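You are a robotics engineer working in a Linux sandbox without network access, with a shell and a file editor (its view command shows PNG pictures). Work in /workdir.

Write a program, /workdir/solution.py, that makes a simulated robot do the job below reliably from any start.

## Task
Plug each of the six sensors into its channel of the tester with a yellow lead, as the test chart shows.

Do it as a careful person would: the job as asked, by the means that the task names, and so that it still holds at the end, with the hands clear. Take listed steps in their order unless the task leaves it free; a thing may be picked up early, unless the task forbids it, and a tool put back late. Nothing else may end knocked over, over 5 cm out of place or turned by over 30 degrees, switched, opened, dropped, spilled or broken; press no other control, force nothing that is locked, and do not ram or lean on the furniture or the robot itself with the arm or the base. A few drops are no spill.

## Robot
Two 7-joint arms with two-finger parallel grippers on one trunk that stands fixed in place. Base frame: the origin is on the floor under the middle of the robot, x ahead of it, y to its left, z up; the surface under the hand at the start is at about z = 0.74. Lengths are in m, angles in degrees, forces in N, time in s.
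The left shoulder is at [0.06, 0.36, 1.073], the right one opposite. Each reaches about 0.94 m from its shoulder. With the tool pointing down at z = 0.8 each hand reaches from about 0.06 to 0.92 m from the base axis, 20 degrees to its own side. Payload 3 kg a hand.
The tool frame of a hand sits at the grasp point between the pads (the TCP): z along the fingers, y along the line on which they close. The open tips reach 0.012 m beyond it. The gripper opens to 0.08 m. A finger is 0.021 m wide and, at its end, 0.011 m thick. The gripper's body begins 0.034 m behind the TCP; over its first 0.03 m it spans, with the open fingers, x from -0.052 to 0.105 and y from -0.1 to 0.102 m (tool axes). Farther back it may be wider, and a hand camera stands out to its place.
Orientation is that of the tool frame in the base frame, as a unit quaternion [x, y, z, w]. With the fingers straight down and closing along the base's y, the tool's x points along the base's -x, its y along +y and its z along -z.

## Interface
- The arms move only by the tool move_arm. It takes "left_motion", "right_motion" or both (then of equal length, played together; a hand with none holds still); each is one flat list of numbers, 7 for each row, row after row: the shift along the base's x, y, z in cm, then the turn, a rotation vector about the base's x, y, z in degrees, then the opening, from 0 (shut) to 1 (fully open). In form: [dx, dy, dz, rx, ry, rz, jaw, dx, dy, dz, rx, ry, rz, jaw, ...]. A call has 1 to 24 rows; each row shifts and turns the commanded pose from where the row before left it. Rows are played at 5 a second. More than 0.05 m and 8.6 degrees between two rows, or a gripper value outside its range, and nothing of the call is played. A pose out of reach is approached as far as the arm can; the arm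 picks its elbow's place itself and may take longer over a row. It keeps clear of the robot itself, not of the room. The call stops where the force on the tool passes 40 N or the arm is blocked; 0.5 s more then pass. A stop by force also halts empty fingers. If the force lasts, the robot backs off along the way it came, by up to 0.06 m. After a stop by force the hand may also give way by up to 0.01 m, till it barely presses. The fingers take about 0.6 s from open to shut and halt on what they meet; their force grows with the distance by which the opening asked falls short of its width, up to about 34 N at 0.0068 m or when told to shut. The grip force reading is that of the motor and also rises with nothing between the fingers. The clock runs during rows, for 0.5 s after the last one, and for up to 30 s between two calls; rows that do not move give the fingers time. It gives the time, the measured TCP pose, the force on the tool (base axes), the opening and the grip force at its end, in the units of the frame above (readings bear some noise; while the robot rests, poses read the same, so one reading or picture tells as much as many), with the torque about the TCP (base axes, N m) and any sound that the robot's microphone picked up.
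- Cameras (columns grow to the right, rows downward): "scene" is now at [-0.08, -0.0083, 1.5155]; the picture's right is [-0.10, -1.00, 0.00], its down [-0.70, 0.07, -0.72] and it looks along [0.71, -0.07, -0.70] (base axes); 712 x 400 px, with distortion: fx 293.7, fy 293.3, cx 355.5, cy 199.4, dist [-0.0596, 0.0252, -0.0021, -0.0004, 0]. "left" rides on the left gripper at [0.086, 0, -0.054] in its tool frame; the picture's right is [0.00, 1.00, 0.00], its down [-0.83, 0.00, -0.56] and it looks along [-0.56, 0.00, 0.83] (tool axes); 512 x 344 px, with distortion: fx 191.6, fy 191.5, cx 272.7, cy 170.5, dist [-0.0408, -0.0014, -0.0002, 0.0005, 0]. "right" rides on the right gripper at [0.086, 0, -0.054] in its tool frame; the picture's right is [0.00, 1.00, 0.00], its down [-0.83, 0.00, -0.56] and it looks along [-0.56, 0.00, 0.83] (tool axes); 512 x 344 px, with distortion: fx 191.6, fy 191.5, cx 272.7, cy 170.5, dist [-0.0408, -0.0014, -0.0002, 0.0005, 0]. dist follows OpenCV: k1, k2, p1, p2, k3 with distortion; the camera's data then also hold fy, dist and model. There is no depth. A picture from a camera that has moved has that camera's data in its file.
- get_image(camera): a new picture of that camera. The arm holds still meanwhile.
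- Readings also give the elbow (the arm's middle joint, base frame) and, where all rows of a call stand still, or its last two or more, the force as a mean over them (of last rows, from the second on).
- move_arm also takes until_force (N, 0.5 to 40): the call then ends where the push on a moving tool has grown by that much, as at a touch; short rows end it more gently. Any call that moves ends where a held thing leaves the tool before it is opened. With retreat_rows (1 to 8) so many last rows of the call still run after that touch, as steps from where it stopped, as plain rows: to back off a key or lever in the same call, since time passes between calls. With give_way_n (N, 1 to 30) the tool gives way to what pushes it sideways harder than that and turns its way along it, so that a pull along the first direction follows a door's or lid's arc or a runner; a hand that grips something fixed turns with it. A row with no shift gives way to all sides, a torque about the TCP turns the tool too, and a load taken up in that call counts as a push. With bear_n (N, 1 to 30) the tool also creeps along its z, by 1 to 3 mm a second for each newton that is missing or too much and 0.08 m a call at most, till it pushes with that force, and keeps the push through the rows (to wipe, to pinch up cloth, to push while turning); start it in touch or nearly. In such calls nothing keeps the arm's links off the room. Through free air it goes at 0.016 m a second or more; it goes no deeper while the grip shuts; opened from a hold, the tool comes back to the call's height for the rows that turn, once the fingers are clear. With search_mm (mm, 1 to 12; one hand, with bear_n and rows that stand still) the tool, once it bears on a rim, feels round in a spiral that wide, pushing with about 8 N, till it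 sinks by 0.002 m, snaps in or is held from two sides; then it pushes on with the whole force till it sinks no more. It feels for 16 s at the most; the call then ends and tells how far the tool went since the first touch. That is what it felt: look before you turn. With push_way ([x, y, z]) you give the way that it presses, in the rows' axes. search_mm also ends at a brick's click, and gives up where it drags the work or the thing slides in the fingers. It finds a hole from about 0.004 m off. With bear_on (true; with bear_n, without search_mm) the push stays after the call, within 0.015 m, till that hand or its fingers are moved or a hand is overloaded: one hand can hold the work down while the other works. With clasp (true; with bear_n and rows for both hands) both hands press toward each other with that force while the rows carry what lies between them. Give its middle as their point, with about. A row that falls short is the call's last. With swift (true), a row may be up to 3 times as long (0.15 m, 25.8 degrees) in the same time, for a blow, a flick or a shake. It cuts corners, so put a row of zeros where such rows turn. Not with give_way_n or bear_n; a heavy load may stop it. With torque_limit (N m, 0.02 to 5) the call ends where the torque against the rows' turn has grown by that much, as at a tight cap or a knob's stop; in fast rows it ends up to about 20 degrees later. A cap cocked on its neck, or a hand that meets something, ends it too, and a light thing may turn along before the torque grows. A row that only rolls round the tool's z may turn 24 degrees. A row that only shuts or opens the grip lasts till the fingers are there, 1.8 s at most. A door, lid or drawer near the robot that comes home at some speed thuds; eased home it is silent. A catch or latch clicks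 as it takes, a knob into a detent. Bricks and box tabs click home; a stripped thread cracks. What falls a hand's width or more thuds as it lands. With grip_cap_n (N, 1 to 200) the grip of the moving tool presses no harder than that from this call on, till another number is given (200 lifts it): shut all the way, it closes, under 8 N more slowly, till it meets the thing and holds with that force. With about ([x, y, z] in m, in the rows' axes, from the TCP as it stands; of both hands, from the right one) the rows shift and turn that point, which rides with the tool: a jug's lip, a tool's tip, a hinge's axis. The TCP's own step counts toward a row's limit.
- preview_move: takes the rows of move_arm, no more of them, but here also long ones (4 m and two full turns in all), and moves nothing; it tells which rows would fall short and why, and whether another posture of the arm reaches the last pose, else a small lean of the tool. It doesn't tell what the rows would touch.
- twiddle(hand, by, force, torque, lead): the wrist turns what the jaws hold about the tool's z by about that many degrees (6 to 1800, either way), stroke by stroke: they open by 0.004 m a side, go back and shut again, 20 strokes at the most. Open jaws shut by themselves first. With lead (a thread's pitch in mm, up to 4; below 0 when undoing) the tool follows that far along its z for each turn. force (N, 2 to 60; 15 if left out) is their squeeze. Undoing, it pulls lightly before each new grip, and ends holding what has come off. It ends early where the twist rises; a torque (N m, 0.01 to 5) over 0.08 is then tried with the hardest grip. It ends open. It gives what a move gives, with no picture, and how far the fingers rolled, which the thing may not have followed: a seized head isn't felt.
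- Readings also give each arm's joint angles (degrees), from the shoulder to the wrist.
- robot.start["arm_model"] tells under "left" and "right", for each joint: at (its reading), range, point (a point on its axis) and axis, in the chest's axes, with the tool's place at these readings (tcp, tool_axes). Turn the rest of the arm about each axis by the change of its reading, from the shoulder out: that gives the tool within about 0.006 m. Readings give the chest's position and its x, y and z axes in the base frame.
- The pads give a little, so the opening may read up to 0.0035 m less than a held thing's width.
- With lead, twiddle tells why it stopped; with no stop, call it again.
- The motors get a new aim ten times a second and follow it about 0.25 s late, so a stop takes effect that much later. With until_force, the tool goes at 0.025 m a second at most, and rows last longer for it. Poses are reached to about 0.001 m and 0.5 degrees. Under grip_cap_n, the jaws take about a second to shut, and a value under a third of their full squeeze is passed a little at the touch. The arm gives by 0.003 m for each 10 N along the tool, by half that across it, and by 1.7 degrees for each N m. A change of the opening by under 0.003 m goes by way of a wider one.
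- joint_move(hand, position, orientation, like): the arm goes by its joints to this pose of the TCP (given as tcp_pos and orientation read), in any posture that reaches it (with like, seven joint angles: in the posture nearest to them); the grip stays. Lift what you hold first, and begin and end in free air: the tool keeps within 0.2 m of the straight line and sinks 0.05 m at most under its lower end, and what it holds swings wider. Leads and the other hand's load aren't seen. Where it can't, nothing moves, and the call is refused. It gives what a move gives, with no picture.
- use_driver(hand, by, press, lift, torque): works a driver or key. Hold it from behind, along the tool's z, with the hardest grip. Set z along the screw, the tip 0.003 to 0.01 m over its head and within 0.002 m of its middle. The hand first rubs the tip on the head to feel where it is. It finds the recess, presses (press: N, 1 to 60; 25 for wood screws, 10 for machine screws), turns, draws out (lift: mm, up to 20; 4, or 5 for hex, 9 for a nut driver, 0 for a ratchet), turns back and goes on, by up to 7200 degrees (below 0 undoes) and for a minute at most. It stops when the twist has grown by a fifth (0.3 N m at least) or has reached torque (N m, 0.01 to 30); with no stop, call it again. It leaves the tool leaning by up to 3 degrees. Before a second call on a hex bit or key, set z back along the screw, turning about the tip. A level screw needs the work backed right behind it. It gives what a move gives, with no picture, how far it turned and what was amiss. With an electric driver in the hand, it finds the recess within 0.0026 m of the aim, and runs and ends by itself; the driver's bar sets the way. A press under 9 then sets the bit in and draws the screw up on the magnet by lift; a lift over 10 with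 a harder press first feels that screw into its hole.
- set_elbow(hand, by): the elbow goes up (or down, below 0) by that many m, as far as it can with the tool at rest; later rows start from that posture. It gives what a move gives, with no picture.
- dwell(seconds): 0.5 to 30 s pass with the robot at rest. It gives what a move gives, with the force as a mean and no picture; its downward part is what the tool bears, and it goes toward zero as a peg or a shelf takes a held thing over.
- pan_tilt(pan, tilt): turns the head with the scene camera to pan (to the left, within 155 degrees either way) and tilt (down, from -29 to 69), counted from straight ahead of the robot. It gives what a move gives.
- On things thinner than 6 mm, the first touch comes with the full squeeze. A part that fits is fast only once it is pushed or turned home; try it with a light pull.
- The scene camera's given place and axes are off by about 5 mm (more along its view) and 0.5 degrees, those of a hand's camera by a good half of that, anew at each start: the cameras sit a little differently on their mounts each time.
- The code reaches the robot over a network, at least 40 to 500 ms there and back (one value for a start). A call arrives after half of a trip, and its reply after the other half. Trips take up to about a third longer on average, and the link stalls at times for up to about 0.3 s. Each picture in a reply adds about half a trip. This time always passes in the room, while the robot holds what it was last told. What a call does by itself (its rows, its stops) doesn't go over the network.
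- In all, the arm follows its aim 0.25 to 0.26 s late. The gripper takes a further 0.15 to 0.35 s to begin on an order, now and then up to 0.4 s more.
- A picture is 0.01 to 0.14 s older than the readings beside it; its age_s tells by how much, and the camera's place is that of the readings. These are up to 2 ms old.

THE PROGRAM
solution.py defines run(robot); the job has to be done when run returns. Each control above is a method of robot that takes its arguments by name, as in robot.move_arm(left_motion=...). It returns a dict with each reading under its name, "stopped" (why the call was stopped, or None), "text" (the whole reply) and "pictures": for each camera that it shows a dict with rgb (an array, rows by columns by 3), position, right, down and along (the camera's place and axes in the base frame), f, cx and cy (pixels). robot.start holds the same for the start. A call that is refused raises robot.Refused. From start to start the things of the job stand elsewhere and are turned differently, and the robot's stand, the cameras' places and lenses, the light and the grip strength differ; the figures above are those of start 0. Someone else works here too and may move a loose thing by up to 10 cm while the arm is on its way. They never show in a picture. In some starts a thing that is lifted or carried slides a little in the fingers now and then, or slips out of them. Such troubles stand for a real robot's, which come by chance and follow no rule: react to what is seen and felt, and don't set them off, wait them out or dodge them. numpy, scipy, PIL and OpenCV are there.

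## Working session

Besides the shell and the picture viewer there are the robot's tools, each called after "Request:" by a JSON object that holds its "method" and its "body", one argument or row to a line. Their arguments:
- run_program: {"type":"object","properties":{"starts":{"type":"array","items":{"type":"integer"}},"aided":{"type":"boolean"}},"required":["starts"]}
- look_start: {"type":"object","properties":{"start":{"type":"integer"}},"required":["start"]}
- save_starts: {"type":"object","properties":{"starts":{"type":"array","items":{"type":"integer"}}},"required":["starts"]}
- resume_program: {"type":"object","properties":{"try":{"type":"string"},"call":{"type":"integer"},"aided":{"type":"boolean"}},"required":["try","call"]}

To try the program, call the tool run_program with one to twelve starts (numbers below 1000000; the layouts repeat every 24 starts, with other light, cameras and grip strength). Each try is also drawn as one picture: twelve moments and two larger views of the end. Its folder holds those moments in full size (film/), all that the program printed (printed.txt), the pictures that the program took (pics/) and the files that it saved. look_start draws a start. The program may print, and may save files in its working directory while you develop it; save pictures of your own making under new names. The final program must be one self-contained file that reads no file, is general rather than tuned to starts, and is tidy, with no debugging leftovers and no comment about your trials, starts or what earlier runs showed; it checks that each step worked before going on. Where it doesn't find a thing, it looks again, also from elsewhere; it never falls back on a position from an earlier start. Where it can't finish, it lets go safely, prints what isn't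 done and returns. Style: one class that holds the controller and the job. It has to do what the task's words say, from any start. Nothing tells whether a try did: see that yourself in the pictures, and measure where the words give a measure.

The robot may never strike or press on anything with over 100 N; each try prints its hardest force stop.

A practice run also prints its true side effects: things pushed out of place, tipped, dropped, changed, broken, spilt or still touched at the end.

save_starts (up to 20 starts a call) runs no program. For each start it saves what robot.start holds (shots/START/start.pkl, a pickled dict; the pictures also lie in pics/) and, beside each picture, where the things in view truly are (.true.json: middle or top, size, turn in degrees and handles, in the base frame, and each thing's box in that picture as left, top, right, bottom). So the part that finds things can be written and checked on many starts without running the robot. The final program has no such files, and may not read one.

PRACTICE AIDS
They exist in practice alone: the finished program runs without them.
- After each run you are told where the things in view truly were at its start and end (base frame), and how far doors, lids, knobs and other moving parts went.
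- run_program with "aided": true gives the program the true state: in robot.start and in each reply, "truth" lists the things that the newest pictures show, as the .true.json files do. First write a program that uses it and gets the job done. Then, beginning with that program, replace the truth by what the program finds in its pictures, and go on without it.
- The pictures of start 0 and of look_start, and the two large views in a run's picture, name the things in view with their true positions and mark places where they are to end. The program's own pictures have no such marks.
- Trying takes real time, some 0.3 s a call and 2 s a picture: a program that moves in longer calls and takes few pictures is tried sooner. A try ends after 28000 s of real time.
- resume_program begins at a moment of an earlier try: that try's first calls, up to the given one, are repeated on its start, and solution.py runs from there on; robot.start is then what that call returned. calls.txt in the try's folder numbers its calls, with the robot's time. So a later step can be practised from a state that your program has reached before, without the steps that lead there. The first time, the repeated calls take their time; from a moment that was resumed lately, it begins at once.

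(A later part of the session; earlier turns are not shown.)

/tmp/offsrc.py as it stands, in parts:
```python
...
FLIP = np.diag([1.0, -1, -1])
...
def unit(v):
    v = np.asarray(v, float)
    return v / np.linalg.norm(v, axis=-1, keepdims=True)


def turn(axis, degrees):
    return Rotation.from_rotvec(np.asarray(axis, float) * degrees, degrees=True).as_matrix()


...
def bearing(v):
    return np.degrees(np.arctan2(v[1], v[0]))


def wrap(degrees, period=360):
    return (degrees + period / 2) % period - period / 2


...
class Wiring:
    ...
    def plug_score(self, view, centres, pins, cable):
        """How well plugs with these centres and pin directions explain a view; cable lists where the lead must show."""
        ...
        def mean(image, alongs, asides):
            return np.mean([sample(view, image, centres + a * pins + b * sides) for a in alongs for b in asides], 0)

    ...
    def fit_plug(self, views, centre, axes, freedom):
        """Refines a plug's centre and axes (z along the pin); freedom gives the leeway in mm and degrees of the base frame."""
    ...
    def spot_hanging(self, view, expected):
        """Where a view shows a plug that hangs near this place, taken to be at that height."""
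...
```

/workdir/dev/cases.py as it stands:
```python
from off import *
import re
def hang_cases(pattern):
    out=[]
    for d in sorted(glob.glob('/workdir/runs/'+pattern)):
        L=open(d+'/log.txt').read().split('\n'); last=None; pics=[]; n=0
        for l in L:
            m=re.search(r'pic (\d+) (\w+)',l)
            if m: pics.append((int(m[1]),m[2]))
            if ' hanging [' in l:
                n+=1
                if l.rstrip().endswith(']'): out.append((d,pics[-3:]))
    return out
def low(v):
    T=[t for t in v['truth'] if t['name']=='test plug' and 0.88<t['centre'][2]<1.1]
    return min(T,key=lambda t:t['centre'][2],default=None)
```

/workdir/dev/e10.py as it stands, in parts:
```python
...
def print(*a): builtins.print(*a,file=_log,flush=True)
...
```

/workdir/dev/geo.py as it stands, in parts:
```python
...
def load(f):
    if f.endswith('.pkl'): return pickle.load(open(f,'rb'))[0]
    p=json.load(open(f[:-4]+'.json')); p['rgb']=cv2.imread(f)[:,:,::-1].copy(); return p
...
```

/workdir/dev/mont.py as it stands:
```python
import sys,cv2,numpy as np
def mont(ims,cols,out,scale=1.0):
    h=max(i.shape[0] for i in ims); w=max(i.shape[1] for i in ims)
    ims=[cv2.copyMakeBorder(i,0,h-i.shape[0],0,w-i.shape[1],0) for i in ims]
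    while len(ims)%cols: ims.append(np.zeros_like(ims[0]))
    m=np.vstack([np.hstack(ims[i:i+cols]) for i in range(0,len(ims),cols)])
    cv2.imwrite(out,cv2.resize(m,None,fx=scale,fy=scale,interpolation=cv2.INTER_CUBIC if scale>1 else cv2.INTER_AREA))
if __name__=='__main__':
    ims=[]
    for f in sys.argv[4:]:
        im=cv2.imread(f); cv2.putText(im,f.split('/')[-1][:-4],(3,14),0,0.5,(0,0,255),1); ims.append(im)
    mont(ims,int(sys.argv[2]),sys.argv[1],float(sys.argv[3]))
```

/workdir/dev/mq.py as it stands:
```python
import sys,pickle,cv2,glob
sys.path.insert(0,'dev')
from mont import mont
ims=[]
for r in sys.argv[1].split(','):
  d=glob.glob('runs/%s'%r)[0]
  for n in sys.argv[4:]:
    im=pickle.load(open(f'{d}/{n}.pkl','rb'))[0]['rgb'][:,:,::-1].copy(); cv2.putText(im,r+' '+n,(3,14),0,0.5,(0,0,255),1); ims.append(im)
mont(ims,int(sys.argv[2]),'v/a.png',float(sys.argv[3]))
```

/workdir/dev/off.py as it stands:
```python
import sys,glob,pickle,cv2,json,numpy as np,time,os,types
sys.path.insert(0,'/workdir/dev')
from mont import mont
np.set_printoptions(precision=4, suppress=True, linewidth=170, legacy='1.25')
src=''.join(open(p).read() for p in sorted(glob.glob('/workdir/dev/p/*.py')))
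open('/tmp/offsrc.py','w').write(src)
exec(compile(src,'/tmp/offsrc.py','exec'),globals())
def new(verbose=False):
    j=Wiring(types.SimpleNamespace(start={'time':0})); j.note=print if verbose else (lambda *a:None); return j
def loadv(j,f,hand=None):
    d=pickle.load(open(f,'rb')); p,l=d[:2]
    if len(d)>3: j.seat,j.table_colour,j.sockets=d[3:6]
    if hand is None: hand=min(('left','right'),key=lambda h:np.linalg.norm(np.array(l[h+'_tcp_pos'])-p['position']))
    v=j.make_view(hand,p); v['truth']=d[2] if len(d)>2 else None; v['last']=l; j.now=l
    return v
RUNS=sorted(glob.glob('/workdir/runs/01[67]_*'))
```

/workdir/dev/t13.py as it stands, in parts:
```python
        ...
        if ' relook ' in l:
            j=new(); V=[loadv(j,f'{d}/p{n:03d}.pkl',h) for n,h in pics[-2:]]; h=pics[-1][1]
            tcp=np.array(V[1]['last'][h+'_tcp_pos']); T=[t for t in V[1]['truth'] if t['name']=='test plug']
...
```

```bash
cd /workdir/runs/021_start2027; grep -v "moved\|>> *$" log.txt | grep -n "advance\|insert\|hanging\|setback\|HELD\|spot\|shut" | cut -c1-250 | tail -90
```

```text
89: 331.8 == advance 4 8 ['right'] [] left {'left': None, 'right': {'tip': array([-0.0225, -0.    ,  0.0257]), 'tilt': 59.0, 'true': True}}
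93: 345.0 spot 0.98763067 [ 0.6678 -0.2525  0.94  ]
94: 345.0 spot 0.98763067 [ 0.6678 -0.2525  0.94  ]
95: 345.0 spot 0.98763067 [ 0.6678 -0.2525  0.94  ]
97: 348.5 hanging [ 0.6621 -0.2512  0.9425] 10.956489804920928 0.9635728304123601
99: 353.4 hanging [ 0.664  -0.2534  0.9397] 8.156318229100542 0.91201358827455 [-0.1702 -0.0592 -0.9836]
100: 360.8 shut left 0.0129 23.3
102: 360.8 HELD left true-mine [ 0.  -0.3  1.3] tilt 13 yaw 101.0
103: 360.8 == advance 4 8 ['left', 'right'] [] right {'left': {'tip': array([-0.0236, -0.    ,  0.0161]), 'tilt': 66, 'true': True}, 'right': {'tip': array([-0.0225, -0.    ,  0.0257]), 'tilt': 59.0, 'true': True}}
105: 379.7 HELD right true-mine [ 0.2 -0.1 -1. ] tilt 2 yaw 90.0
107: 388.6 insert right 4 0 1 [ 0.7 -0.3 -9. ]
108: 404.5 == advance 4 8 ['left'] [4] right {'left': {'tip': array([-0.0236, -0.    ,  0.0161]), 'tilt': 66, 'true': True}, 'right': None}
110: 404.5 HELD left true-mine [-0.6  0.2  0.9] tilt 13 yaw 90.0
112: 428.4 insert left 8 0 0 [ 7.1  0.3 -8.4]
114: 448.8 insert left 8 1 0 [ 6.8  0.1 -9.8]
116: 469.5 insert left 8 2 0 [ 6.9 -0.4 -9.9]
118: 489.2 insert left 8 3 0 [-16.1  -2.  -25.7]
120: 509.0 insert left 8 4 0 [  8.6   0.3 -10.9]
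123: 527.9 insert left 8 5 0 [-18.   -4.1 -29.5]
124: 533.5 !! setback a plug doesn't go in
125: 533.5 == advance 4 8 ['left'] [4] right {'left': {'tip': array([-0.0236, -0.    ,  0.0161]), 'tilt': 66, 'true': False}, 'right': None}
126: 557.0 shut right 0.0123 22.7
128: 560.3 == advance 4 8 ['left', 'right'] [] right {'left': {'tip': array([-0.0236, -0.    ,  0.0161]), 'tilt': 66, 'true': False}, 'right': {'tip': array([-0.0232, -0.    ,  0.0262]), 'tilt': 59.0, 'true': True}}
129: 581.1 == advance 4 8 ['left', 'right'] [] right {'left': {'tip': array([-0.0236, -0.    ,  0.0161]), 'tilt': 66, 'true': False}, 'right': {'tip': array([-0.0232, -0.    ,  0.0262]), 'tilt': 59.0, 'true': True}}
130: 584.9 == advance 4 8 ['right'] [] right {'left': None, 'right': {'tip': array([-0.0232, -0.    ,  0.0262]), 'tilt': 59.0, 'true': True}}
134: 592.8 spot 0.9314612 [ 0.6816 -0.2308  0.94  ]
135: 592.8 spot 0.93181187 [ 0.6816 -0.2308  0.94  ]
136: 592.8 spot 0.9306624 [ 0.6816 -0.2308  0.94  ]
138: 596.4 hanging [ 0.6882 -0.2472  0.9313] 5.488608798294479 0.6829027814883932
140: 602.0 hanging [ 0.6908 -0.2483  0.9281] 8.152051524426092 0.10418953980655143 [ 0.2168  0.0676 -0.9739]
141: 607.4 !! setback the hanging plug wasn't caught
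142: 607.4 == advance 4 8 ['right'] [] right {'left': None, 'right': {'tip': array([-0.0232, -0.    ,  0.0262]), 'tilt': 59.0, 'true': True}}
146: 615.3 spot 0.87889737 [ 0.6805 -0.23    0.94  ]
147: 615.3 spot 0.8756121 [ 0.6805 -0.23    0.94  ]
148: 615.3 spot 0.88542396 [ 0.6805 -0.23    0.94  ]
150: 619.1 hanging [ 0.687  -0.2458  0.9317] 9.13438535514036 0.6851420389574168
152: 624.8 hanging [ 0.6887 -0.2455  0.9293] 8.844535360590058 0.08313805600394464 [ 0.201   0.0983 -0.9746]
153: 630.2 !! setback the hanging plug wasn't caught
154: 630.2 == advance 4 8 ['right'] [] right {'left': None, 'right': {'tip': array([-0.0232, -0.    ,  0.0262]), 'tilt': 59.0, 'true': True}}
158: 638.1 spot 0.92511034 [ 0.6791 -0.2297  0.94  ]
159: 638.1 spot 0.9259618 [ 0.6791 -0.2297  0.94  ]
160: 638.1 spot 0.9244331 [ 0.6791 -0.2297  0.94  ]
162: 641.7 hanging [ 0.6861 -0.2437  0.9337] 13.692909467516472 0.6724578831121687
164: 647.4 hanging [ 0.6878 -0.2437  0.9314] 14.427420357992432 0.08358878255961144 [ 0.185   0.0923 -0.9784]
165: 652.9 !! setback the hanging plug wasn't caught
166: 652.9 == advance 4 8 ['right'] [] right {'left': None, 'right': {'tip': array([-0.0232, -0.    ,  0.0262]), 'tilt': 59.0, 'true': True}}
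170: 660.7 spot 0.8742706 [ 0.6785 -0.2299  0.94  ]
171: 660.7 spot 0.86893994 [ 0.6785 -0.2299  0.94  ]
172: 660.7 spot 0.8759626 [ 0.6785 -0.2299  0.94  ]
174: 664.4 hanging [ 0.6836 -0.2414  0.9362] 18.536532656943436 0.6716182817748596
176: 670.0 hanging [ 0.685  -0.2413  0.9345] 14.434023201172948 0.08379578999740911 [ 0.1945  0.0953 -0.9762]
177: 675.5 !! setback the hanging plug wasn't caught
178: 675.5 == advance 4 8 ['right'] [] right {'left': None, 'right': {'tip': array([-0.0232, -0.    ,  0.0262]), 'tilt': 59.0, 'true': True}}
182: 683.4 spot 0.8994553 [ 0.6812 -0.2305  0.94  ]
183: 683.4 spot 0.90064746 [ 0.6812 -0.2305  0.94  ]
184: 683.4 spot 0.9021816 [ 0.6812 -0.2305  0.94  ]
186: 687.0 hanging [ 0.6872 -0.2457  0.9323] 5.565919186619276 0.6803073817513601
188: 692.6 hanging [ 0.6891 -0.2457  0.9296] 5.948831150301231 0.08421875515953825 [ 0.1891  0.0806 -0.9786]
189: 698.1 !! setback the hanging plug wasn't caught
190: 698.1 == advance 4 8 ['right'] [] right {'left': None, 'right': {'tip': array([-0.0232, -0.    ,  0.0262]), 'tilt': 59.0, 'true': True}}
194: 706.0 spot 0.92473394 [ 0.6708 -0.231   0.94  ]
195: 706.0 spot 0.9272772 [ 0.6828 -0.229   0.94  ]
196: 706.0 spot 0.92513216 [ 0.6708 -0.231   0.94  ]
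200: 711.4 spot 0.9258814 [ 0.6828 -0.229   0.94  ]
201: 711.4 spot 0.92584705 [ 0.6828 -0.229   0.94  ]
202: 711.4 spot 0.93193424 [ 0.6828 -0.229   0.94  ]
204: 715.0 hanging [ 0.6864 -0.2449  0.9327] 4.929601115814272 0.6622706491283268
206: 720.8 hanging [ 0.6885 -0.2453  0.9294] 7.5382628999050425 0.08478998569346319 [ 0.1708  0.0609 -0.9834]
207: 726.4 !! setback the hanging plug wasn't caught
208: 726.4 == advance 4 8 ['right'] [] right {'left': None, 'right': {'tip': array([-0.0232, -0.    ,  0.0262]), 'tilt': 59.0, 'true': True}}
212: 734.3 spot 0.86565816 [ 0.6822 -0.2283  0.94  ]
213: 734.3 spot 0.87151575 [ 0.6822 -0.2283  0.94  ]
214: 734.3 spot 0.8713442 [ 0.6822 -0.2283  0.94  ]
216: 737.9 hanging [ 0.6847 -0.2432  0.9346] 14.827163874115001 0.6623081415146401
218: 743.5 hanging [ 0.6864 -0.2433  0.9319] 13.856212587041874 0.08244148379193372 [ 0.1744  0.0806 -0.9814]
219: 749.0 !! setback the hanging plug wasn't caught
220: 749.0 == advance 4 8 ['right'] [] right {'left': None, 'right': {'tip': array([-0.0232, -0.    ,  0.0262]), 'tilt': 59.0, 'true': True}}
224: 757.2 spot 0.9143627 [ 0.6649 -0.2288  0.94  ]
225: 757.2 spot 0.919762 [ 0.6649 -0.2288  0.94  ]
226: 757.2 spot 0.9144443 [ 0.6649 -0.2288  0.94  ]
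228: 760.8 hanging [ 0.6737 -0.2427  0.9318] -1.1759157989651428 0.7074957789439176
230: 766.0 hanging [ 0.6766 -0.2449  0.9284] -7.101928979863416 0.1565442717115959 [ 0.171  -0.0052 -0.9853]
231: 771.4 !! setback the hanging plug wasn't caught
232: 771.4 == advance 4 8 ['right'] [] right {'left': None, 'right': {'tip': array([-0.0232, -0.    ,  0.0262]), 'tilt': 59.0, 'true': True}}
236: 779.3 spot 0.95313853 [ 0.6801 -0.2258  0.94  ]
237: 779.3 spot 0.955 [ 0.6781 -0.2258  0.94  ]
238: 779.3 spot 0.955 [ 0.6781 -0.2258  0.94  ]
240: 782.9 hanging [ 0.6833 -0.2402  0.934 ] 17.137501635206576 0.6749075556908366
242: 788.6 hanging [ 0.6849 -0.24    0.9318] 12.42358910557526 0.08341876861132924 [ 0.1977  0.097  -0.9754]
243: 794.0 !! setback the hanging plug wasn't caught
```

```bash
cd /workdir/runs/021_start2027; grep -n "pic " log.txt | sed -n '38,70p' | cut -c1-200; cd /workdir/dev; tail -12 ../runs/021_start2027/log.txt | cut -c1-200; ls ../runs/021_start2027 | head -20
```

```text
186: 360.8   pic 37 left [([0.664, -0.254, 0.941], 101.0, 13), ([0.66, -0.178, 1.296], -90.0, 60)]
194: 379.7   pic 38 right [([0.624, -0.062, 0.909], 90.0, 13), ([0.78, -0.102, 0.866], 90.0, 2)]
205: 404.5   pic 39 left [([0.624, -0.062, 0.909], 90.0, 13)]
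276: 592.8   pic 40 left [([0.675, -0.23, 0.947], 109.0, 20), ([0.66, -0.177, 1.296], -105.0, 60)]
277: 592.8   pic 41 left [([0.675, -0.23, 0.947], 109.0, 20), ([0.66, -0.177, 1.296], -105.0, 60)]
278: 592.8   pic 42 left [([0.675, -0.23, 0.947], 109.0, 20), ([0.66, -0.177, 1.296], -105.0, 60)]
283: 596.4   pic 43 left [([0.675, -0.23, 0.947], 109.0, 20), ([0.661, -0.177, 1.296], -105.0, 60)]
286: 602.0   pic 44 left [([0.675, -0.23, 0.947], 109.0, 20), ([0.661, -0.177, 1.296], -105.0, 60)]
292: 615.3   pic 45 left [([0.675, -0.23, 0.947], 109.0, 20), ([0.661, -0.177, 1.296], -120.0, 60)]
293: 615.3   pic 46 left [([0.675, -0.23, 0.947], 109.0, 20), ([0.661, -0.177, 1.296], -120.0, 60)]
294: 615.3   pic 47 left [([0.675, -0.23, 0.947], 109.0, 20), ([0.661, -0.177, 1.296], -120.0, 60)]
299: 619.1   pic 48 left [([0.675, -0.23, 0.947], 109.0, 20), ([0.661, -0.177, 1.296], -120.0, 60)]
302: 624.8   pic 49 left [([0.675, -0.23, 0.947], 109.0, 20), ([0.661, -0.177, 1.296], -120.0, 60)]
308: 638.1   pic 50 left [([0.675, -0.23, 0.947], 109.0, 20), ([0.66, -0.177, 1.296], -91.0, 60)]
309: 638.1   pic 51 left [([0.675, -0.23, 0.947], 109.0, 20), ([0.66, -0.177, 1.296], -91.0, 60)]
310: 638.1   pic 52 left [([0.675, -0.23, 0.947], 109.0, 20), ([0.66, -0.177, 1.296], -91.0, 60)]
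315: 641.7   pic 53 left [([0.675, -0.23, 0.947], 109.0, 20), ([0.66, -0.177, 1.296], -91.0, 60)]
318: 647.4   pic 54 left [([0.675, -0.23, 0.947], 109.0, 20), ([0.66, -0.177, 1.296], -91.0, 60)]
324: 660.7   pic 55 left [([0.675, -0.23, 0.947], 109.0, 20), ([0.661, -0.178, 1.296], -105.0, 60)]
325: 660.7   pic 56 left [([0.675, -0.23, 0.947], 109.0, 20), ([0.661, -0.178, 1.296], -105.0, 60)]
326: 660.7   pic 57 left [([0.675, -0.23, 0.947], 109.0, 20), ([0.661, -0.178, 1.296], -105.0, 60)]
331: 664.4   pic 58 left [([0.675, -0.23, 0.947], 109.0, 20), ([0.661, -0.177, 1.296], -105.0, 60)]
334: 670.0   pic 59 left [([0.675, -0.23, 0.947], 109.0, 20), ([0.661, -0.177, 1.296], -105.0, 60)]
340: 683.4   pic 60 left [([0.675, -0.23, 0.947], 109.0, 20), ([0.661, -0.178, 1.296], -120.0, 60)]
341: 683.4   pic 61 left [([0.675, -0.23, 0.947], 109.0, 20), ([0.661, -0.178, 1.296], -120.0, 60)]
342: 683.4   pic 62 left [([0.675, -0.23, 0.947], 109.0, 20), ([0.661, -0.178, 1.296], -120.0, 60)]
347: 687.0   pic 63 left [([0.675, -0.23, 0.947], 109.0, 20), ([0.661, -0.178, 1.296], -120.0, 60)]
350: 692.6   pic 64 left [([0.675, -0.23, 0.947], 109.0, 20), ([0.661, -0.178, 1.296], -120.0, 60)]
356: 706.0   pic 65 left [([0.675, -0.23, 0.947], 109.0, 20), ([0.659, -0.176, 1.295], -91.0, 60)]
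357: 706.0   pic 66 left [([0.675, -0.23, 0.947], 109.0, 20), ([0.659, -0.176, 1.295], -91.0, 60)]
358: 706.0   pic 67 left [([0.675, -0.23, 0.947], 109.0, 20), ([0.659, -0.176, 1.296], -91.0, 60)]
362: 711.4   pic 68 left [([0.675, -0.23, 0.947], 109.0, 20), ([0.659, -0.176, 1.295], -91.0, 60)]
363: 711.4   pic 69 left [([0.675, -0.23, 0.947], 109.0, 20), ([0.659, -0.176, 1.295], -91.0, 60)]
 788.6    moved {'l': [0.63, -0.251, 0.937, 11.938, 65.632, 0.087]} [[-0.0, 1.0, 0.0]] [[47, 58, 17, 63, -91, 67, -67]]
 788.6   pic 87 left [([0.671, -0.225, 0.948], 109.0, 19), ([0.66, -0.177, 1.296], -90.0, 60)]
 788.6 hanging [ 0.6849 -0.24    0.9318] 12.42358910557526 0.08341876861132924 [ 0.1977  0.097  -0.9754]
 794.0    moved {'l': [0.552, -0.267, 0.938, 11.716, 65.872, -0.069]} [[1.0, 0.0, 0.0]] [[50, 53, 20, 73, -91, 73, -61]]
 794.0 !! setback the hanging plug wasn't caught
 796.2    moved {'l': [0.494, -0.279, 0.95, 11.723, 65.776, -0.059]} [[1.0, -0.0, 1.0]] [[53, 49, 21, 78, -89, 77, -59]]
 797.9    moved {'l': [0.434, -0.291, 0.962, 11.723, 65.776, -0.059]} [[-0.0, 0.0, -0.0]] [[57, 47, 23, 80, -86, 82, -58]]
 803.6    moved {'l': [0.55, 0.35, 1.1, 90.08, 14.139, -0.01]} [[-1.0, 0.0, -0.0]] [[5, -10, 1, 126, -15, 66, -78]]
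 805.7    moved {'r': [0.66, -0.291, 1.31, 104.954, -0.112, 0.231]} [[-0.0, -1.0, -0.0]] [[17, 14, -14, 65, 3, 101, -70]]
 830.3    moved {'r': [0.714, -0.299, 0.76, 89.733, -19.871, -0.118]} [[-1.0, 1.0, 0.0]] [[4, 46, -2, 98, 35, 40, -115]]
 835.1    moved {'r': [0.694, -0.299, 0.95, 89.733, -19.871, -0.118]} [[1.0, 0.0, 0.0]] [[7, 23, -6, 106, 28, 54, -106]]
 837.6    moved {'r': [0.55, -0.351, 1.1, 89.86, 13.979, 0.473]} [[0.0, -1.0, -0.0]] [[14, -11, -8, 126, -17, 66, -76]]
calls.txt
film
film.png
log.txt
p000.pkl
p001.pkl
p002.pkl
p003.pkl
p004.pkl
p005.pkl
p006.pkl
p007.pkl
p008.pkl
p009.pkl
p010.pkl
p011.pkl
p012.pkl
p013.pkl
p014.pkl
p015.pkl
```

```bash
cd /workdir; python3 dev/mq.py 021_start2027 3 1.0 p034 p035 p036 p042 p043 p044
```

```text
(no output)
```

View /workdir/v/a.png

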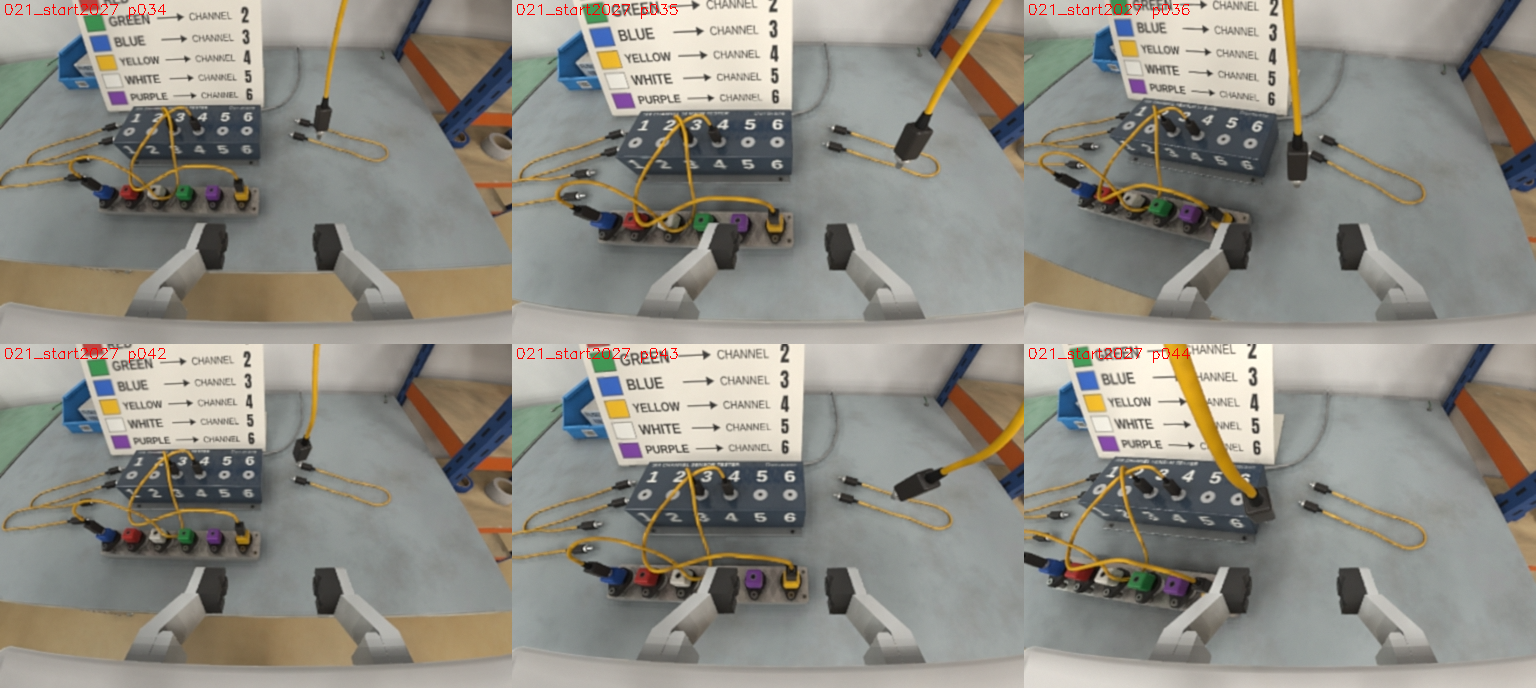

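```bash
cd /workdir/runs; cat > /workdir/dev/t16.py <<'E'
import glob,re,sys,numpy as np
rows=[]
for d in sorted(glob.glob('/workdir/runs/'+sys.argv[1])):
    out=[]
    for l in open(d+'/log.txt'):
        m=re.search(r'HELD (\w+) true-mine \[(.*?)\] tilt (\d+)',l)
        if m:
            v=np.array(m[2].split(),float); rows.append(np.r_[v,int(m[3])])
            out.append('%s%s'%(m[3],'' if np.abs(v).max()<2.5 else str(v)))
    print(d[-9:],' '.join(out))
rows=np.array(rows); print(len(rows),rows.std(0).round(2))
E
python3 /workdir/dev/t16.py '02[01]_*'; cd /workdir; python3 dev/mq.py 021_start2027 3 1.0 p037 p038 p039
```

```text
start2017 2 0[ 0.2 -0.7 -2.7] 2 1 3[-0.1  2.4 -2.8] 1 2 5[ 0.1 -0.8 -3.9] 2 1[ 4.2  0.5 -1.4] 8[-0.4  0.6 -2.5] 2[ 4.1  0.2 -2.1] 1[  -3.9   97.2 -124.6] 2[  0.1  49.3 -49.9] 1[ 25.8 -38.2 -92.7] 1
start2018 1 0 1[-2.2 -0.3  2.8] 2[-2.1 -0.5  3.3] 11 2[-2.4  0.4  3.4] 1 1 1 1 6[-0.3  3.2  0. ] 2 2[  -3.4   99.4 -122.5] 1[  1.   47.8 -49.6] 2[ 27.9 -39.5 -91.9] 2 1 2
start2019 1 1 1 1 0 1 2 1 1 1 0[-0.3  0.2 -3.3] 1 1[  -2.7   99.2 -126.3] 1[  1.5  46.6 -46.6] 1[ 25.7 -41.1 -93.3] 1 2 1
start2020 2 2 1 1 0 1 1 0[ 0.2 -0.3 -2.5] 1 1 1 1 0[ -16.2   94.3 -122.4]
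start2021 1 2 1 1 5 1 1 2 2 2 5[ 0.1  1.3 -2.9] 9 1[ -16.4   98.  -123.3]
start2022 1 1 1 2 2 2 1 1[-0.4 -1.1 -2.7] 2 1 1 1 0[  -4.3   98.6 -122.9] 0[ -0.6  49.3 -50.6] 0[ 26.6 -40.4 -94.3] 2 1 2
start2023 1 1 1 1 0[ 0.4  0.8 -2.7] 1 1 2 1 1 1 1 3[ -15.4   99.6 -125.5]
start2024 2 1[ 0.2 -0.9 -2.6] 2 1 1 1 1 0 1 1 1[ 0.3  1.  -2.8] 1 1[ -17.6   97.7 -124.7] 0[ -1.1  48.5 -52.4] 1[ 25.5 -39.5 -92. ] 1 1[ 0.1  1.3 -2.7] 1
start2025 2 3[-0.3 -1.4 -2.9] 4 1 8[ 0.5  1.8 -3. ] 1 1 8 1 1 6[-0.5  0.9 -3.2] 5 1[  -2.3   98.3 -127.9] 2[  0.5  47.  -46.8] 1[ 26.5 -39.9 -93.1] 1 1[ 0.1  1.3 -4.3] 1
start2026 2 1[-0.1 -1.7 -5.2] 2[ 0.3  0.2 -2.7] 1 1 1 1 7[ 0.1 -0.5 -3. ] 1 1 1 1 1[  -2.4   97.3 -121.5] 3[ -2.6  49.5 -46.5] 1[ 22.8 -38.6 -92.1] 1 1 1
start2027 1 14 1 1 5 3 13 2 13
start2028 1 9[ 0.6 -0.8 -3.2] 1 1 2 1 1 0 1 2 3[0.6 0.7 3.8] 2 0[  -1.4   96.6 -123.3] 4[  0.2  51.2 -45.6] 0[ 24.8 -38.4 -92. ] 2 1 2
start2029 2 1 2 1 1 0[ 0.9  0.4 -2.6] 1[ 0.7 -0.  -2.7] 0 1[ 0.6 -0.3 -2.7] 1[ 1.3  0.2 -2.7] 2 1[ 1.4 -0.3 -2.5] 2[  -0.9   94.7 -128.4] 1[ -1.2  48.4 -52. ] 2[ 25.8 -41.2 -92.3] 1 1 1
start2030 15 1[-0.2 -0.7 -2.7] 15 9 1 9 1 2 1 1 1 1 1 1 1 3[  -3.4   96.9 -123.4] 0[ -2.2  48.2 -51.1] 3[ 23.9 -38.5 -88.1] 1 1 1
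start2031 1 1[-0.6 -0.8 -3.5] 1 1[ 1.6 -0.3 -2.8] 1 1[ 1.1 -0.3 -2.8] 1 1[-0.  -0.1 -5. ] 1 1 1 1 0[  -9.2   97.7 -126.9] 1[ -1.9  48.8 -51.1] 0[ 24.4 -38.2 -90.7] 1[ 0.9  0.5 -2.8] 0 1[ 1.  -0.6 -2.5]
start2032 2 1 1 1 1 2 1 1 1 1 1 1 0[  -2.2   97.1 -125.1] 0[  2.2  47.5 -50.5] 0[ 23.4 -41.1 -91.2] 1 2 1
start2033 1 3[ 0.3 -0.5 -4.3] 2 1 1 1[ 0.3 -0.1 -2.6] 1 1[ 0.4 -0.5 -3.8] 2[ 0.2 -0.1 -2.8] 1[ 1.2  0.9 -3.2] 1 1 1[  -2.9   98.9 -126.7] 2[  1.3  48.7 -51.2] 1[ 25.3 -36.3 -90.9] 3 0 2
start2041 1 1 1 3 1 3 1 1 1 1 1 1 0[  -1.8  100.8 -125.2] 0[ -0.1  46.3 -52. ] 0[ 24.4 -40.  -92.6] 1 1 1
start2044 1 1[-0.3  0.1 -4.2] 1 1 0[0.6 0.3 2.5] 1 1 1 1 1 1 1 0[ -13.6   99.5 -124.7] 1[  3.5  50.9 -50.3] 0[ 26.9 -40.2 -89.8] 1 1[-0.2  1.   2.7] 1
start2047 1 3 1 1 3 4 1 1 1 1 1 0[ 0.1  0.1 -2.7] 1[ -12.   101.6 -125.5] 0[ -1.   48.7 -50.5] 1[ 26.6 -41.1 -90.6]
334 [ 5.99 26.43 34.66  2.15]
```

View /workdir/v/a.png

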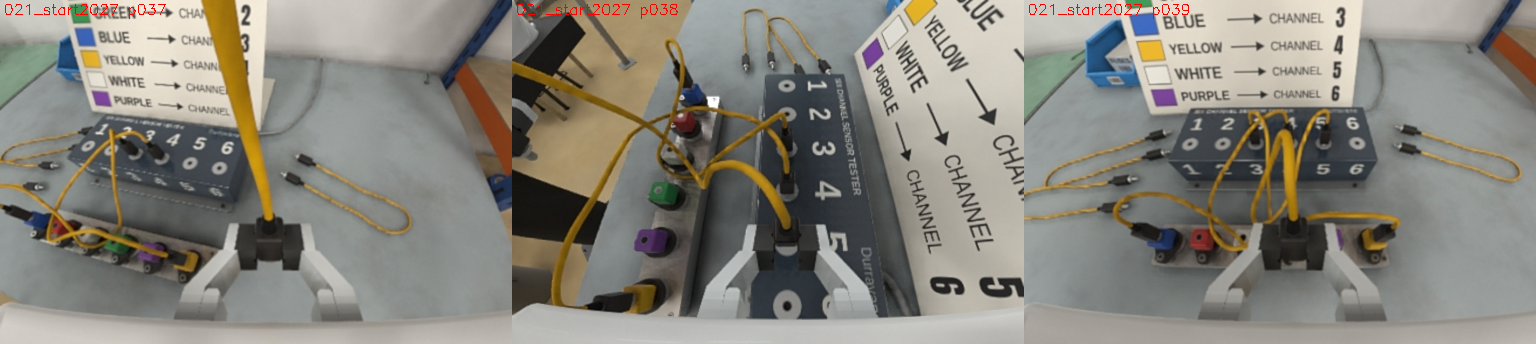

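```bash
cd /workdir/runs; grep -l "pop" 02[01]_*/log.txt; grep -h "heard" 02[01]_*/log.txt | sed 's/.*heard/heard/' | cut -c1-60 | sort | uniq -c; cat > /workdir/dev/t17.py <<'E'
import glob,pickle,sys,numpy as np
for d in sorted(glob.glob('/workdir/runs/'+sys.argv[1])):
    print(d); last=None
    for f in sorted(glob.glob(d+'/p*.pkl')):
        p=pickle.load(open(f,'rb'))
        T=[t for t in p[2] or [] if t['name']=='test plug' and 0.8<t['centre'][2]<0.835 and t['tilt']<30]
        odd=[(t['centre'],t['tilt']) for t in T if abs(t['centre'][2]-0.817)>0.0009 or t['tilt']>2]
        if odd!=last and odd: print('  ',f[-8:],round(p[1]['time']),odd)
        last=odd
E
python3 /workdir/dev/t17.py '02[01]_*'
```

```text
021_start2027/log.txt
021_start2030/log.txt
      2 heard: pop
     11 heard: snap
    102 heard: snap | stopped in row 3 (left hand): it sank and bear
    105 heard: snap | stopped in row 3 (right hand): it sank and bea
      1 heard: thud
/workdir/runs/020_start2017
   p049.pkl 432 [([0.78, 0.041, 0.818], 4)]
   p050.pkl 461 [([0.78, 0.041, 0.818], 3)]
/workdir/runs/020_start2018
   p020.pkl 155 [([0.651, -0.15, 0.817], 3)]
   p038.pkl 249 [([0.78, -0.007, 0.818], 3)]
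   p058.pkl 459 [([0.78, -0.007, 0.818], 2), ([0.78, 0.041, 0.818], 3)]
   p059.pkl 484 [([0.78, -0.007, 0.818], 2), ([0.651, -0.054, 0.818], 3), ([0.78, 0.041, 0.818], 3)]
   p091.pkl 704 [([0.78, -0.007, 0.818], 2), ([0.651, -0.054, 0.818], 3), ([0.78, 0.041, 0.818], 3), ([0.649, 0.042, 0.817], 3)]
/workdir/runs/020_start2019
   p037.pkl 285 [([0.649, 0.09, 0.818], 2)]
   p056.pkl 459 [([0.649, 0.09, 0.818], 2), ([0.779, 0.042, 0.818], 4), ([0.78, -0.102, 0.82], 1), ([0.65, -0.005, 0.818], 1)]
   p057.pkl 483 [([0.649, 0.09, 0.818], 2), ([0.779, 0.042, 0.818], 3), ([0.78, -0.102, 0.82], 1), ([0.65, -0.005, 0.818], 1)]
   p067.pkl 585 [([0.649, 0.09, 0.818], 1), ([0.779, 0.042, 0.818], 3), ([0.78, -0.102, 0.82], 1), ([0.65, -0.006, 0.818], 1)]
/workdir/runs/020_start2020
/workdir/runs/020_start2021
   p050.pkl 460 [([0.652, -0.054, 0.818], 4)]
/workdir/runs/020_start2022
/workdir/runs/020_start2023
   p020.pkl 180 [([0.651, -0.15, 0.818], 3)]
/workdir/runs/020_start2024
/workdir/runs/021_start2025
   p029.pkl 259 [([0.78, -0.007, 0.818], 3)]
   p039.pkl 375 [([0.78, -0.007, 0.818], 3), ([0.78, -0.101, 0.819], 4)]
   p040.pkl 404 [([0.78, -0.007, 0.818], 3), ([0.78, -0.101, 0.819], 3)]
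   p049.pkl 490 [([0.779, -0.006, 0.818], 3), ([0.779, 0.042, 0.818], 4), ([0.65, -0.005, 0.818], 2), ([0.78, -0.103, 0.82], 2)]
   p050.pkl 517 [([0.779, -0.006, 0.818], 3), ([0.651, -0.054, 0.818], 3), ([0.779, 0.042, 0.818], 4), ([0.65, -0.005, 0.818], 2), ([0.78, -0.103, 0.82], 2)]
/workdir/runs/021_start2026
   p039.pkl 360 [([0.78, -0.101, 0.818], 4)]
   p040.pkl 387 [([0.78, -0.101, 0.818], 3)]
   p049.pkl 473 [([0.779, 0.042, 0.817], 3), ([0.78, -0.101, 0.82], 3), ([0.651, -0.005, 0.819], 4)]
   p070.pkl 722 [([0.779, 0.042, 0.817], 3), ([0.78, -0.101, 0.82], 3), ([0.651, -0.005, 0.819], 3)]
/workdir/runs/021_start2027
   p019.pkl 158 [([0.78, -0.053, 0.818], 3)]
   p029.pkl 282 [([0.779, -0.007, 0.818], 3), ([0.78, -0.053, 0.818], 3)]
   p030.pkl 312 [([0.779, -0.007, 0.818], 3), ([0.78, -0.053, 0.818], 2)]
   p040.pkl 593 [([0.78, -0.006, 0.818], 1), ([0.78, -0.053, 0.818], 1)]
/workdir/runs/021_start2028
   p019.pkl 141 [([0.78, -0.053, 0.818], 3)]
   p049.pkl 472 [([0.779, 0.042, 0.817], 3), ([0.78, -0.053, 0.818], 2), ([0.78, -0.1, 0.818], 4), ([0.65, -0.005, 0.818], 2)]
   p050.pkl 498 [([0.78, -0.053, 0.818], 2), ([0.78, -0.1, 0.818], 4), ([0.65, -0.005, 0.818], 2)]
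   p074.pkl 708 [([0.78, -0.053, 0.818], 2), ([0.78, -0.101, 0.818], 4), ([0.65, -0.005, 0.818], 2)]
/workdir/runs/021_start2029
/workdir/runs/021_start2030
   p038.pkl 413 [([0.649, -0.15, 0.818], 3)]
   p047.pkl 491 [([0.78, -0.006, 0.818], 1), ([0.649, -0.15, 0.818], 3)]
/workdir/runs/021_start2031
/workdir/runs/021_start2032
/workdir/runs/021_start2033
/workdir/runs/021_start2041
   p030.pkl 278 [([0.649, 0.09, 0.817], 3)]
/workdir/runs/021_start2044
   p019.pkl 128 [([0.781, -0.054, 0.818], 3)]
   p029.pkl 232 [([0.78, -0.006, 0.818], 1), ([0.781, -0.054, 0.818], 3)]
   p049.pkl 437 [([0.78, -0.006, 0.818], 0), ([0.781, -0.054, 0.818], 3)]
/workdir/runs/021_start2047
```

```bash
cd /workdir/dev; cat > t18.py <<'E'
from cases import *
def tipped(pin):
    return Rotation.align_vectors([pin],[-Z])[0].as_matrix()
def locate(self, views, spot, free):
    line = spot + np.arange(-0.06, 0.06, 0.001)[:, None] * unit(spot - views[0]["place"])
    pins = unit([(a, b, -1) for a in np.linspace(-0.6, 0.6, 11) for b in np.linspace(-0.6, 0.6, 11)])
    score = sum(self.plug_score(view, line[:, None], pins, (0.028, 0.032, 0.036)) for view in views) + 0.3*pins@-Z
    score = ndimage.uniform_filter1d(score, 5, axis=0)
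    k, m = np.unravel_index(score.argmax(), score.shape)
    return max((self.fit_plug(views, line[k], tipped(pins[m]) @ turn(Z, roll) @ FLIP, free) for roll in (-22, 22)), key=lambda fit: fit[2])
C=hang_cases(sys.argv[1]); seen=set(); E=[]
free=(9,9,9,float(sys.argv[2]),float(sys.argv[2]),40)
for d,pics in C:
    j=new(); V=[loadv(j,f'{d}/p{n:03d}.pkl',h) for n,h in pics]
    if any(low(v) is None for v in V): continue
    t=low(V[-1]); key=(d,tuple(np.round(t['centre'],2)),round(t['yaw']/4),np.linalg.norm(np.subtract(low(V[0])['centre'],t['centre']))>0.002)
    if key in seen: continue
    seen.add(key); t0=time.time()
    spot=j.spot_hanging(V[0],np.r_[low(V[0])['centre'][:2],0.94]+[0.01,0.01,0.0])
    c,a,f=locate(j,V[:2],spot,free)
    def rep(c,a,f): return np.r_[(c-t['centre'])*1000,wrap(bearing(a[:,0])-t['yaw'],90),np.degrees(np.arccos(-a[2,2]))-t['tilt'],f]
    r1=rep(c,a,f)
    c,a,f=j.fit_plug(V[1:],c,a,free); r3=rep(c,a,f)
    E.append([r1,r3]); 
    if t['tilt']>4 or np.abs(r3[:3]).max()>2.5 or abs(r3[4])>2.5 or abs(r1[3])>6 or f<0.85 or r1[5]<0.7: print(d[-4:],pics[0][0],t['tilt'],*[str(r.round(1)[:5])+' %.2f'%r[5] for r in E[-1]],np.degrees(a[:2,2]).round(),round(time.time()-t0,1))
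E=np.array(E); print(len(E)); print(E.mean(0).round(2)); print(E.std(0).round(2)); print(np.abs(E).max(0).round(1),E[:,:,5].min(0))
E
(timeout 550 python3 t18.py '021_*' 5 > /tmp/a.txt 2>&1 &) ; timeout 550 python3 t18.py '020_*' 5; sleep 45; cat /tmp/a.txt
```

```text
2017 44 6 [ 0.6 -0.2 -0.1  3.8  0.5] 0.93 [-0.2 -1.2  0.4 -0.9  1.3] 0.94 [ 0. -7.] 4.9
2018 33 2 [ 2.3  1.4 -3.8  4.4 -0.1] 0.94 [ 1.3  0.5 -3.3  2.4 -0.7] 0.95 [-1. -0.] 5.7
2018 53 2 [ 6.8  6.9 -7.3  3.4  1.1] 0.90 [ 1.1  0.6 -1.8  9.1  2.3] 0.71 [-2. -4.] 8.2
2018 85 3 [ 0.1 -0.5 -0.7  9.2  0.3] 0.92 [ 0.  -0.6 -1.1  2.5  0.3] 0.93 [ 3. -1.] 7.5
35
[[ 2.34 -0.11 -2.02  0.86  0.24  0.93]
 [ 0.34 -0.07  0.14  0.54 -0.44  0.94]]
[[2.55 3.63 2.99 2.32 0.92 0.01]
 [0.57 0.78 1.3  2.21 1.   0.04]]
[[ 8.7  9.6 10.   9.2  1.9  1. ]
 [ 2.1  1.7  3.3  9.1  2.3  1. ]] [0.8964 0.7124]
```

```bash
sleep 150; cat /tmp/a.txt
```

```text
2027 34 13 [-0.6 -0.8 -0.5  0.2 -2.4] 0.95 [-0.3 -1.2 -1.1 -0.5 -2.2] 0.91 [-10.  -3.] 8.0
2027 42 20 [-0.8 -0.7  0.1  2.9  0.8] 0.96 [-0.8 -0.9  0.3  2.7  1.6] 0.75 [21.  2.] 5.9
2027 80 21 [-0.7 -0.8 -0.7  2.1  1.9] 0.93 [-0.4 -1.  -0.8 -1.9  2.9] 0.79 [22. -7.] 6.6
2027 85 19 [-0.3 -0.8  0.3  3.7  1.4] 0.96 [-0.3 -1.   0.3  2.7  1.9] 0.71 [20.  2.] 6.0
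2028 44 2 [-0.5 -1.2  0.8  6.4 -1.9] 0.93 [-0.5 -1.2  0.8  2.1 -1.6] 0.94 [-0. -0.] 4.6
2028 64 1 [  1.1  -1.   -0.3 -16.8   1.6] 0.91 [  0.6  -1.3  -0.1 -12.9   1.1] 0.91 [ 2. -1.] 8.7
2029 56 1 [ 0.1 -0.4  2.1  1.7 -0.5] 0.95 [-0.4 -1.   2.7  1.8 -0.8] 0.96 [-0.  0.] 3.7
2030 14 17 [ 6.3 -7.6 -5.3 -5.9  1. ] 0.93 [  1.7  -2.5  -0.9 -11.3   1.9] 0.74 [-18.   1.] 6.9
2030 19 14 [ 3.9 -2.  -1.   8.1 -0.6] 0.95 [ 3.7 -1.9 -1.6 -1.1  0.6] 0.88 [-14.  -2.] 7.2
2030 24 16 [ 0.3 -1.3  0.8 -2.3 -3.6] 0.95 [ 0.5 -1.7  0.4 -1.1 -4. ] 0.92 [-12.   0.] 4.8
2030 32 12 [ 1.1 -1.2 -0.3  3.3  3.4] 0.89 [ 0.9 -1.1 -0.2  2.9  3. ] 0.87 [11. 10.] 8.7
2031 24 1 [ 0.1 -1.1  1.9 -0.6  0.3] 0.95 [-0.4 -1.9  2.9  1.  -0.7] 0.95 [-0.  0.] 2.4
2044 64 1 [ 5.2  3.9 -5.7  3.3  0.8] 0.93 [ 1.4 -0.3 -2.  -1.   3.6] 0.75 [-2. -4.] 5.4
56
[[ 1.17 -0.31 -0.54  0.48 -0.    0.94]
 [ 0.21 -0.54  0.54 -0.05 -0.34  0.93]]
[[1.78 2.42 2.2  3.45 1.22 0.01]
 [0.77 0.98 1.22 2.81 1.36 0.06]]
[[ 6.3  7.6  6.2 16.8  3.6  1. ]
 [ 3.7  2.5  2.9 12.9  4.   1. ]] [0.89 0.71]
```

```bash
cd /workdir/dev; python3 - <<'E'
s=open('t18.py').read()
s=s.replace("c,a,f=j.fit_plug(V[1:],c,a,free); r3=rep(c,a,f)","c,a,f=j.fit_plug(V[1:],c,a,free); c,a,f=max((j.fit_plug(V[1:],c,a@turn(Z,r),free) for r in (-15,15)),key=lambda q:q[2]); r3=rep(c,a,f)")
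s=s.replace("    seen.add(key);","    if len(sys.argv)>3 and f'{d[-4:]}/{pics[0][0]}' not in sys.argv[3:]: continue\n    seen.add(key);")
s=s.replace("if t['tilt']>4 or","if len(sys.argv)>3 or t['tilt']>4 or")
open('t18.py','w').write(s)
E
timeout 550 python3 t18.py '02[01]_*' 5 2018/53 2018/33 2027/34 2027/42 2027/80 2028/64 2030/14 2030/19 2030/24 2030/32 2044/64; cd ..;  python3 dev/mq.py 021_start2030 3 1.0 p014 p015 p016 p019 p020 p021
```

```text
2018 33 2 [ 2.3  1.4 -3.8  4.4 -0.1] 0.94 [ 1.3  0.5 -3.3  2.4 -0.7] 0.95 [-1. -1.] 6.6
2018 53 2 [ 6.8  6.9 -7.3  3.4  1.1] 0.90 [ 0.  -0.2 -0.   2.3 -0.9] 0.93 [1. 0.] 8.1
2027 34 13 [-0.6 -0.8 -0.5  0.2 -2.4] 0.95 [-0.2 -1.2 -1.1 -1.1 -2.2] 0.91 [-10.  -3.] 7.9
2027 42 20 [-0.8 -0.7  0.1  2.9  0.8] 0.96 [-0.6 -1.1  0.2  5.7  1.8] 0.75 [21.  1.] 8.0
2027 80 21 [-0.7 -0.8 -0.7  2.1  1.9] 0.93 [-0.3 -1.  -0.9 -0.6  2.9] 0.79 [22. -7.] 8.1
2028 64 1 [  1.1  -1.   -0.3 -16.8   1.6] 0.91 [  0.6  -1.3  -0.1 -12.9   1.1] 0.91 [ 2. -1.] 9.2
2030 14 17 [ 6.3 -7.6 -5.3 -5.9  1. ] 0.93 [ 1.4 -2.3 -0.  -5.2 -3.9] 0.90 [-12.  -4.] 8.1
2030 19 14 [ 3.9 -2.  -1.   8.1 -0.6] 0.95 [ 3.7 -1.9 -1.6 -1.5  0.7] 0.88 [-14.  -2.] 8.5
2030 24 16 [ 0.3 -1.3  0.8 -2.3 -3.6] 0.95 [ 0.7 -2.   0.2 -7.3 -4.4] 0.92 [-12.  -1.] 5.9
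2030 32 12 [ 1.1 -1.2 -0.3  3.3  3.4] 0.89 [ 0.8 -1.  -0.2  2.8  2.9] 0.87 [10. 10.] 9.0
2044 64 1 [ 5.2  3.9 -5.7  3.3  0.8] 0.93 [ 0.8 -0.6 -1.1  0.1  0.6] 0.95 [ 2. -0.] 5.7
11
[[ 2.26 -0.27 -2.18  0.24  0.36  0.93]
 [ 0.75 -1.1  -0.72 -1.4  -0.19  0.89]]
[[2.71 3.46 2.68 6.4  1.88 0.02]
 [1.11 0.79 1.01 5.05 2.38 0.06]]
[[ 6.8  7.6  7.3 16.8  3.6  1. ]
 [ 3.7  2.3  3.3 12.9  4.4  1. ]] [0.89   0.7506]
```

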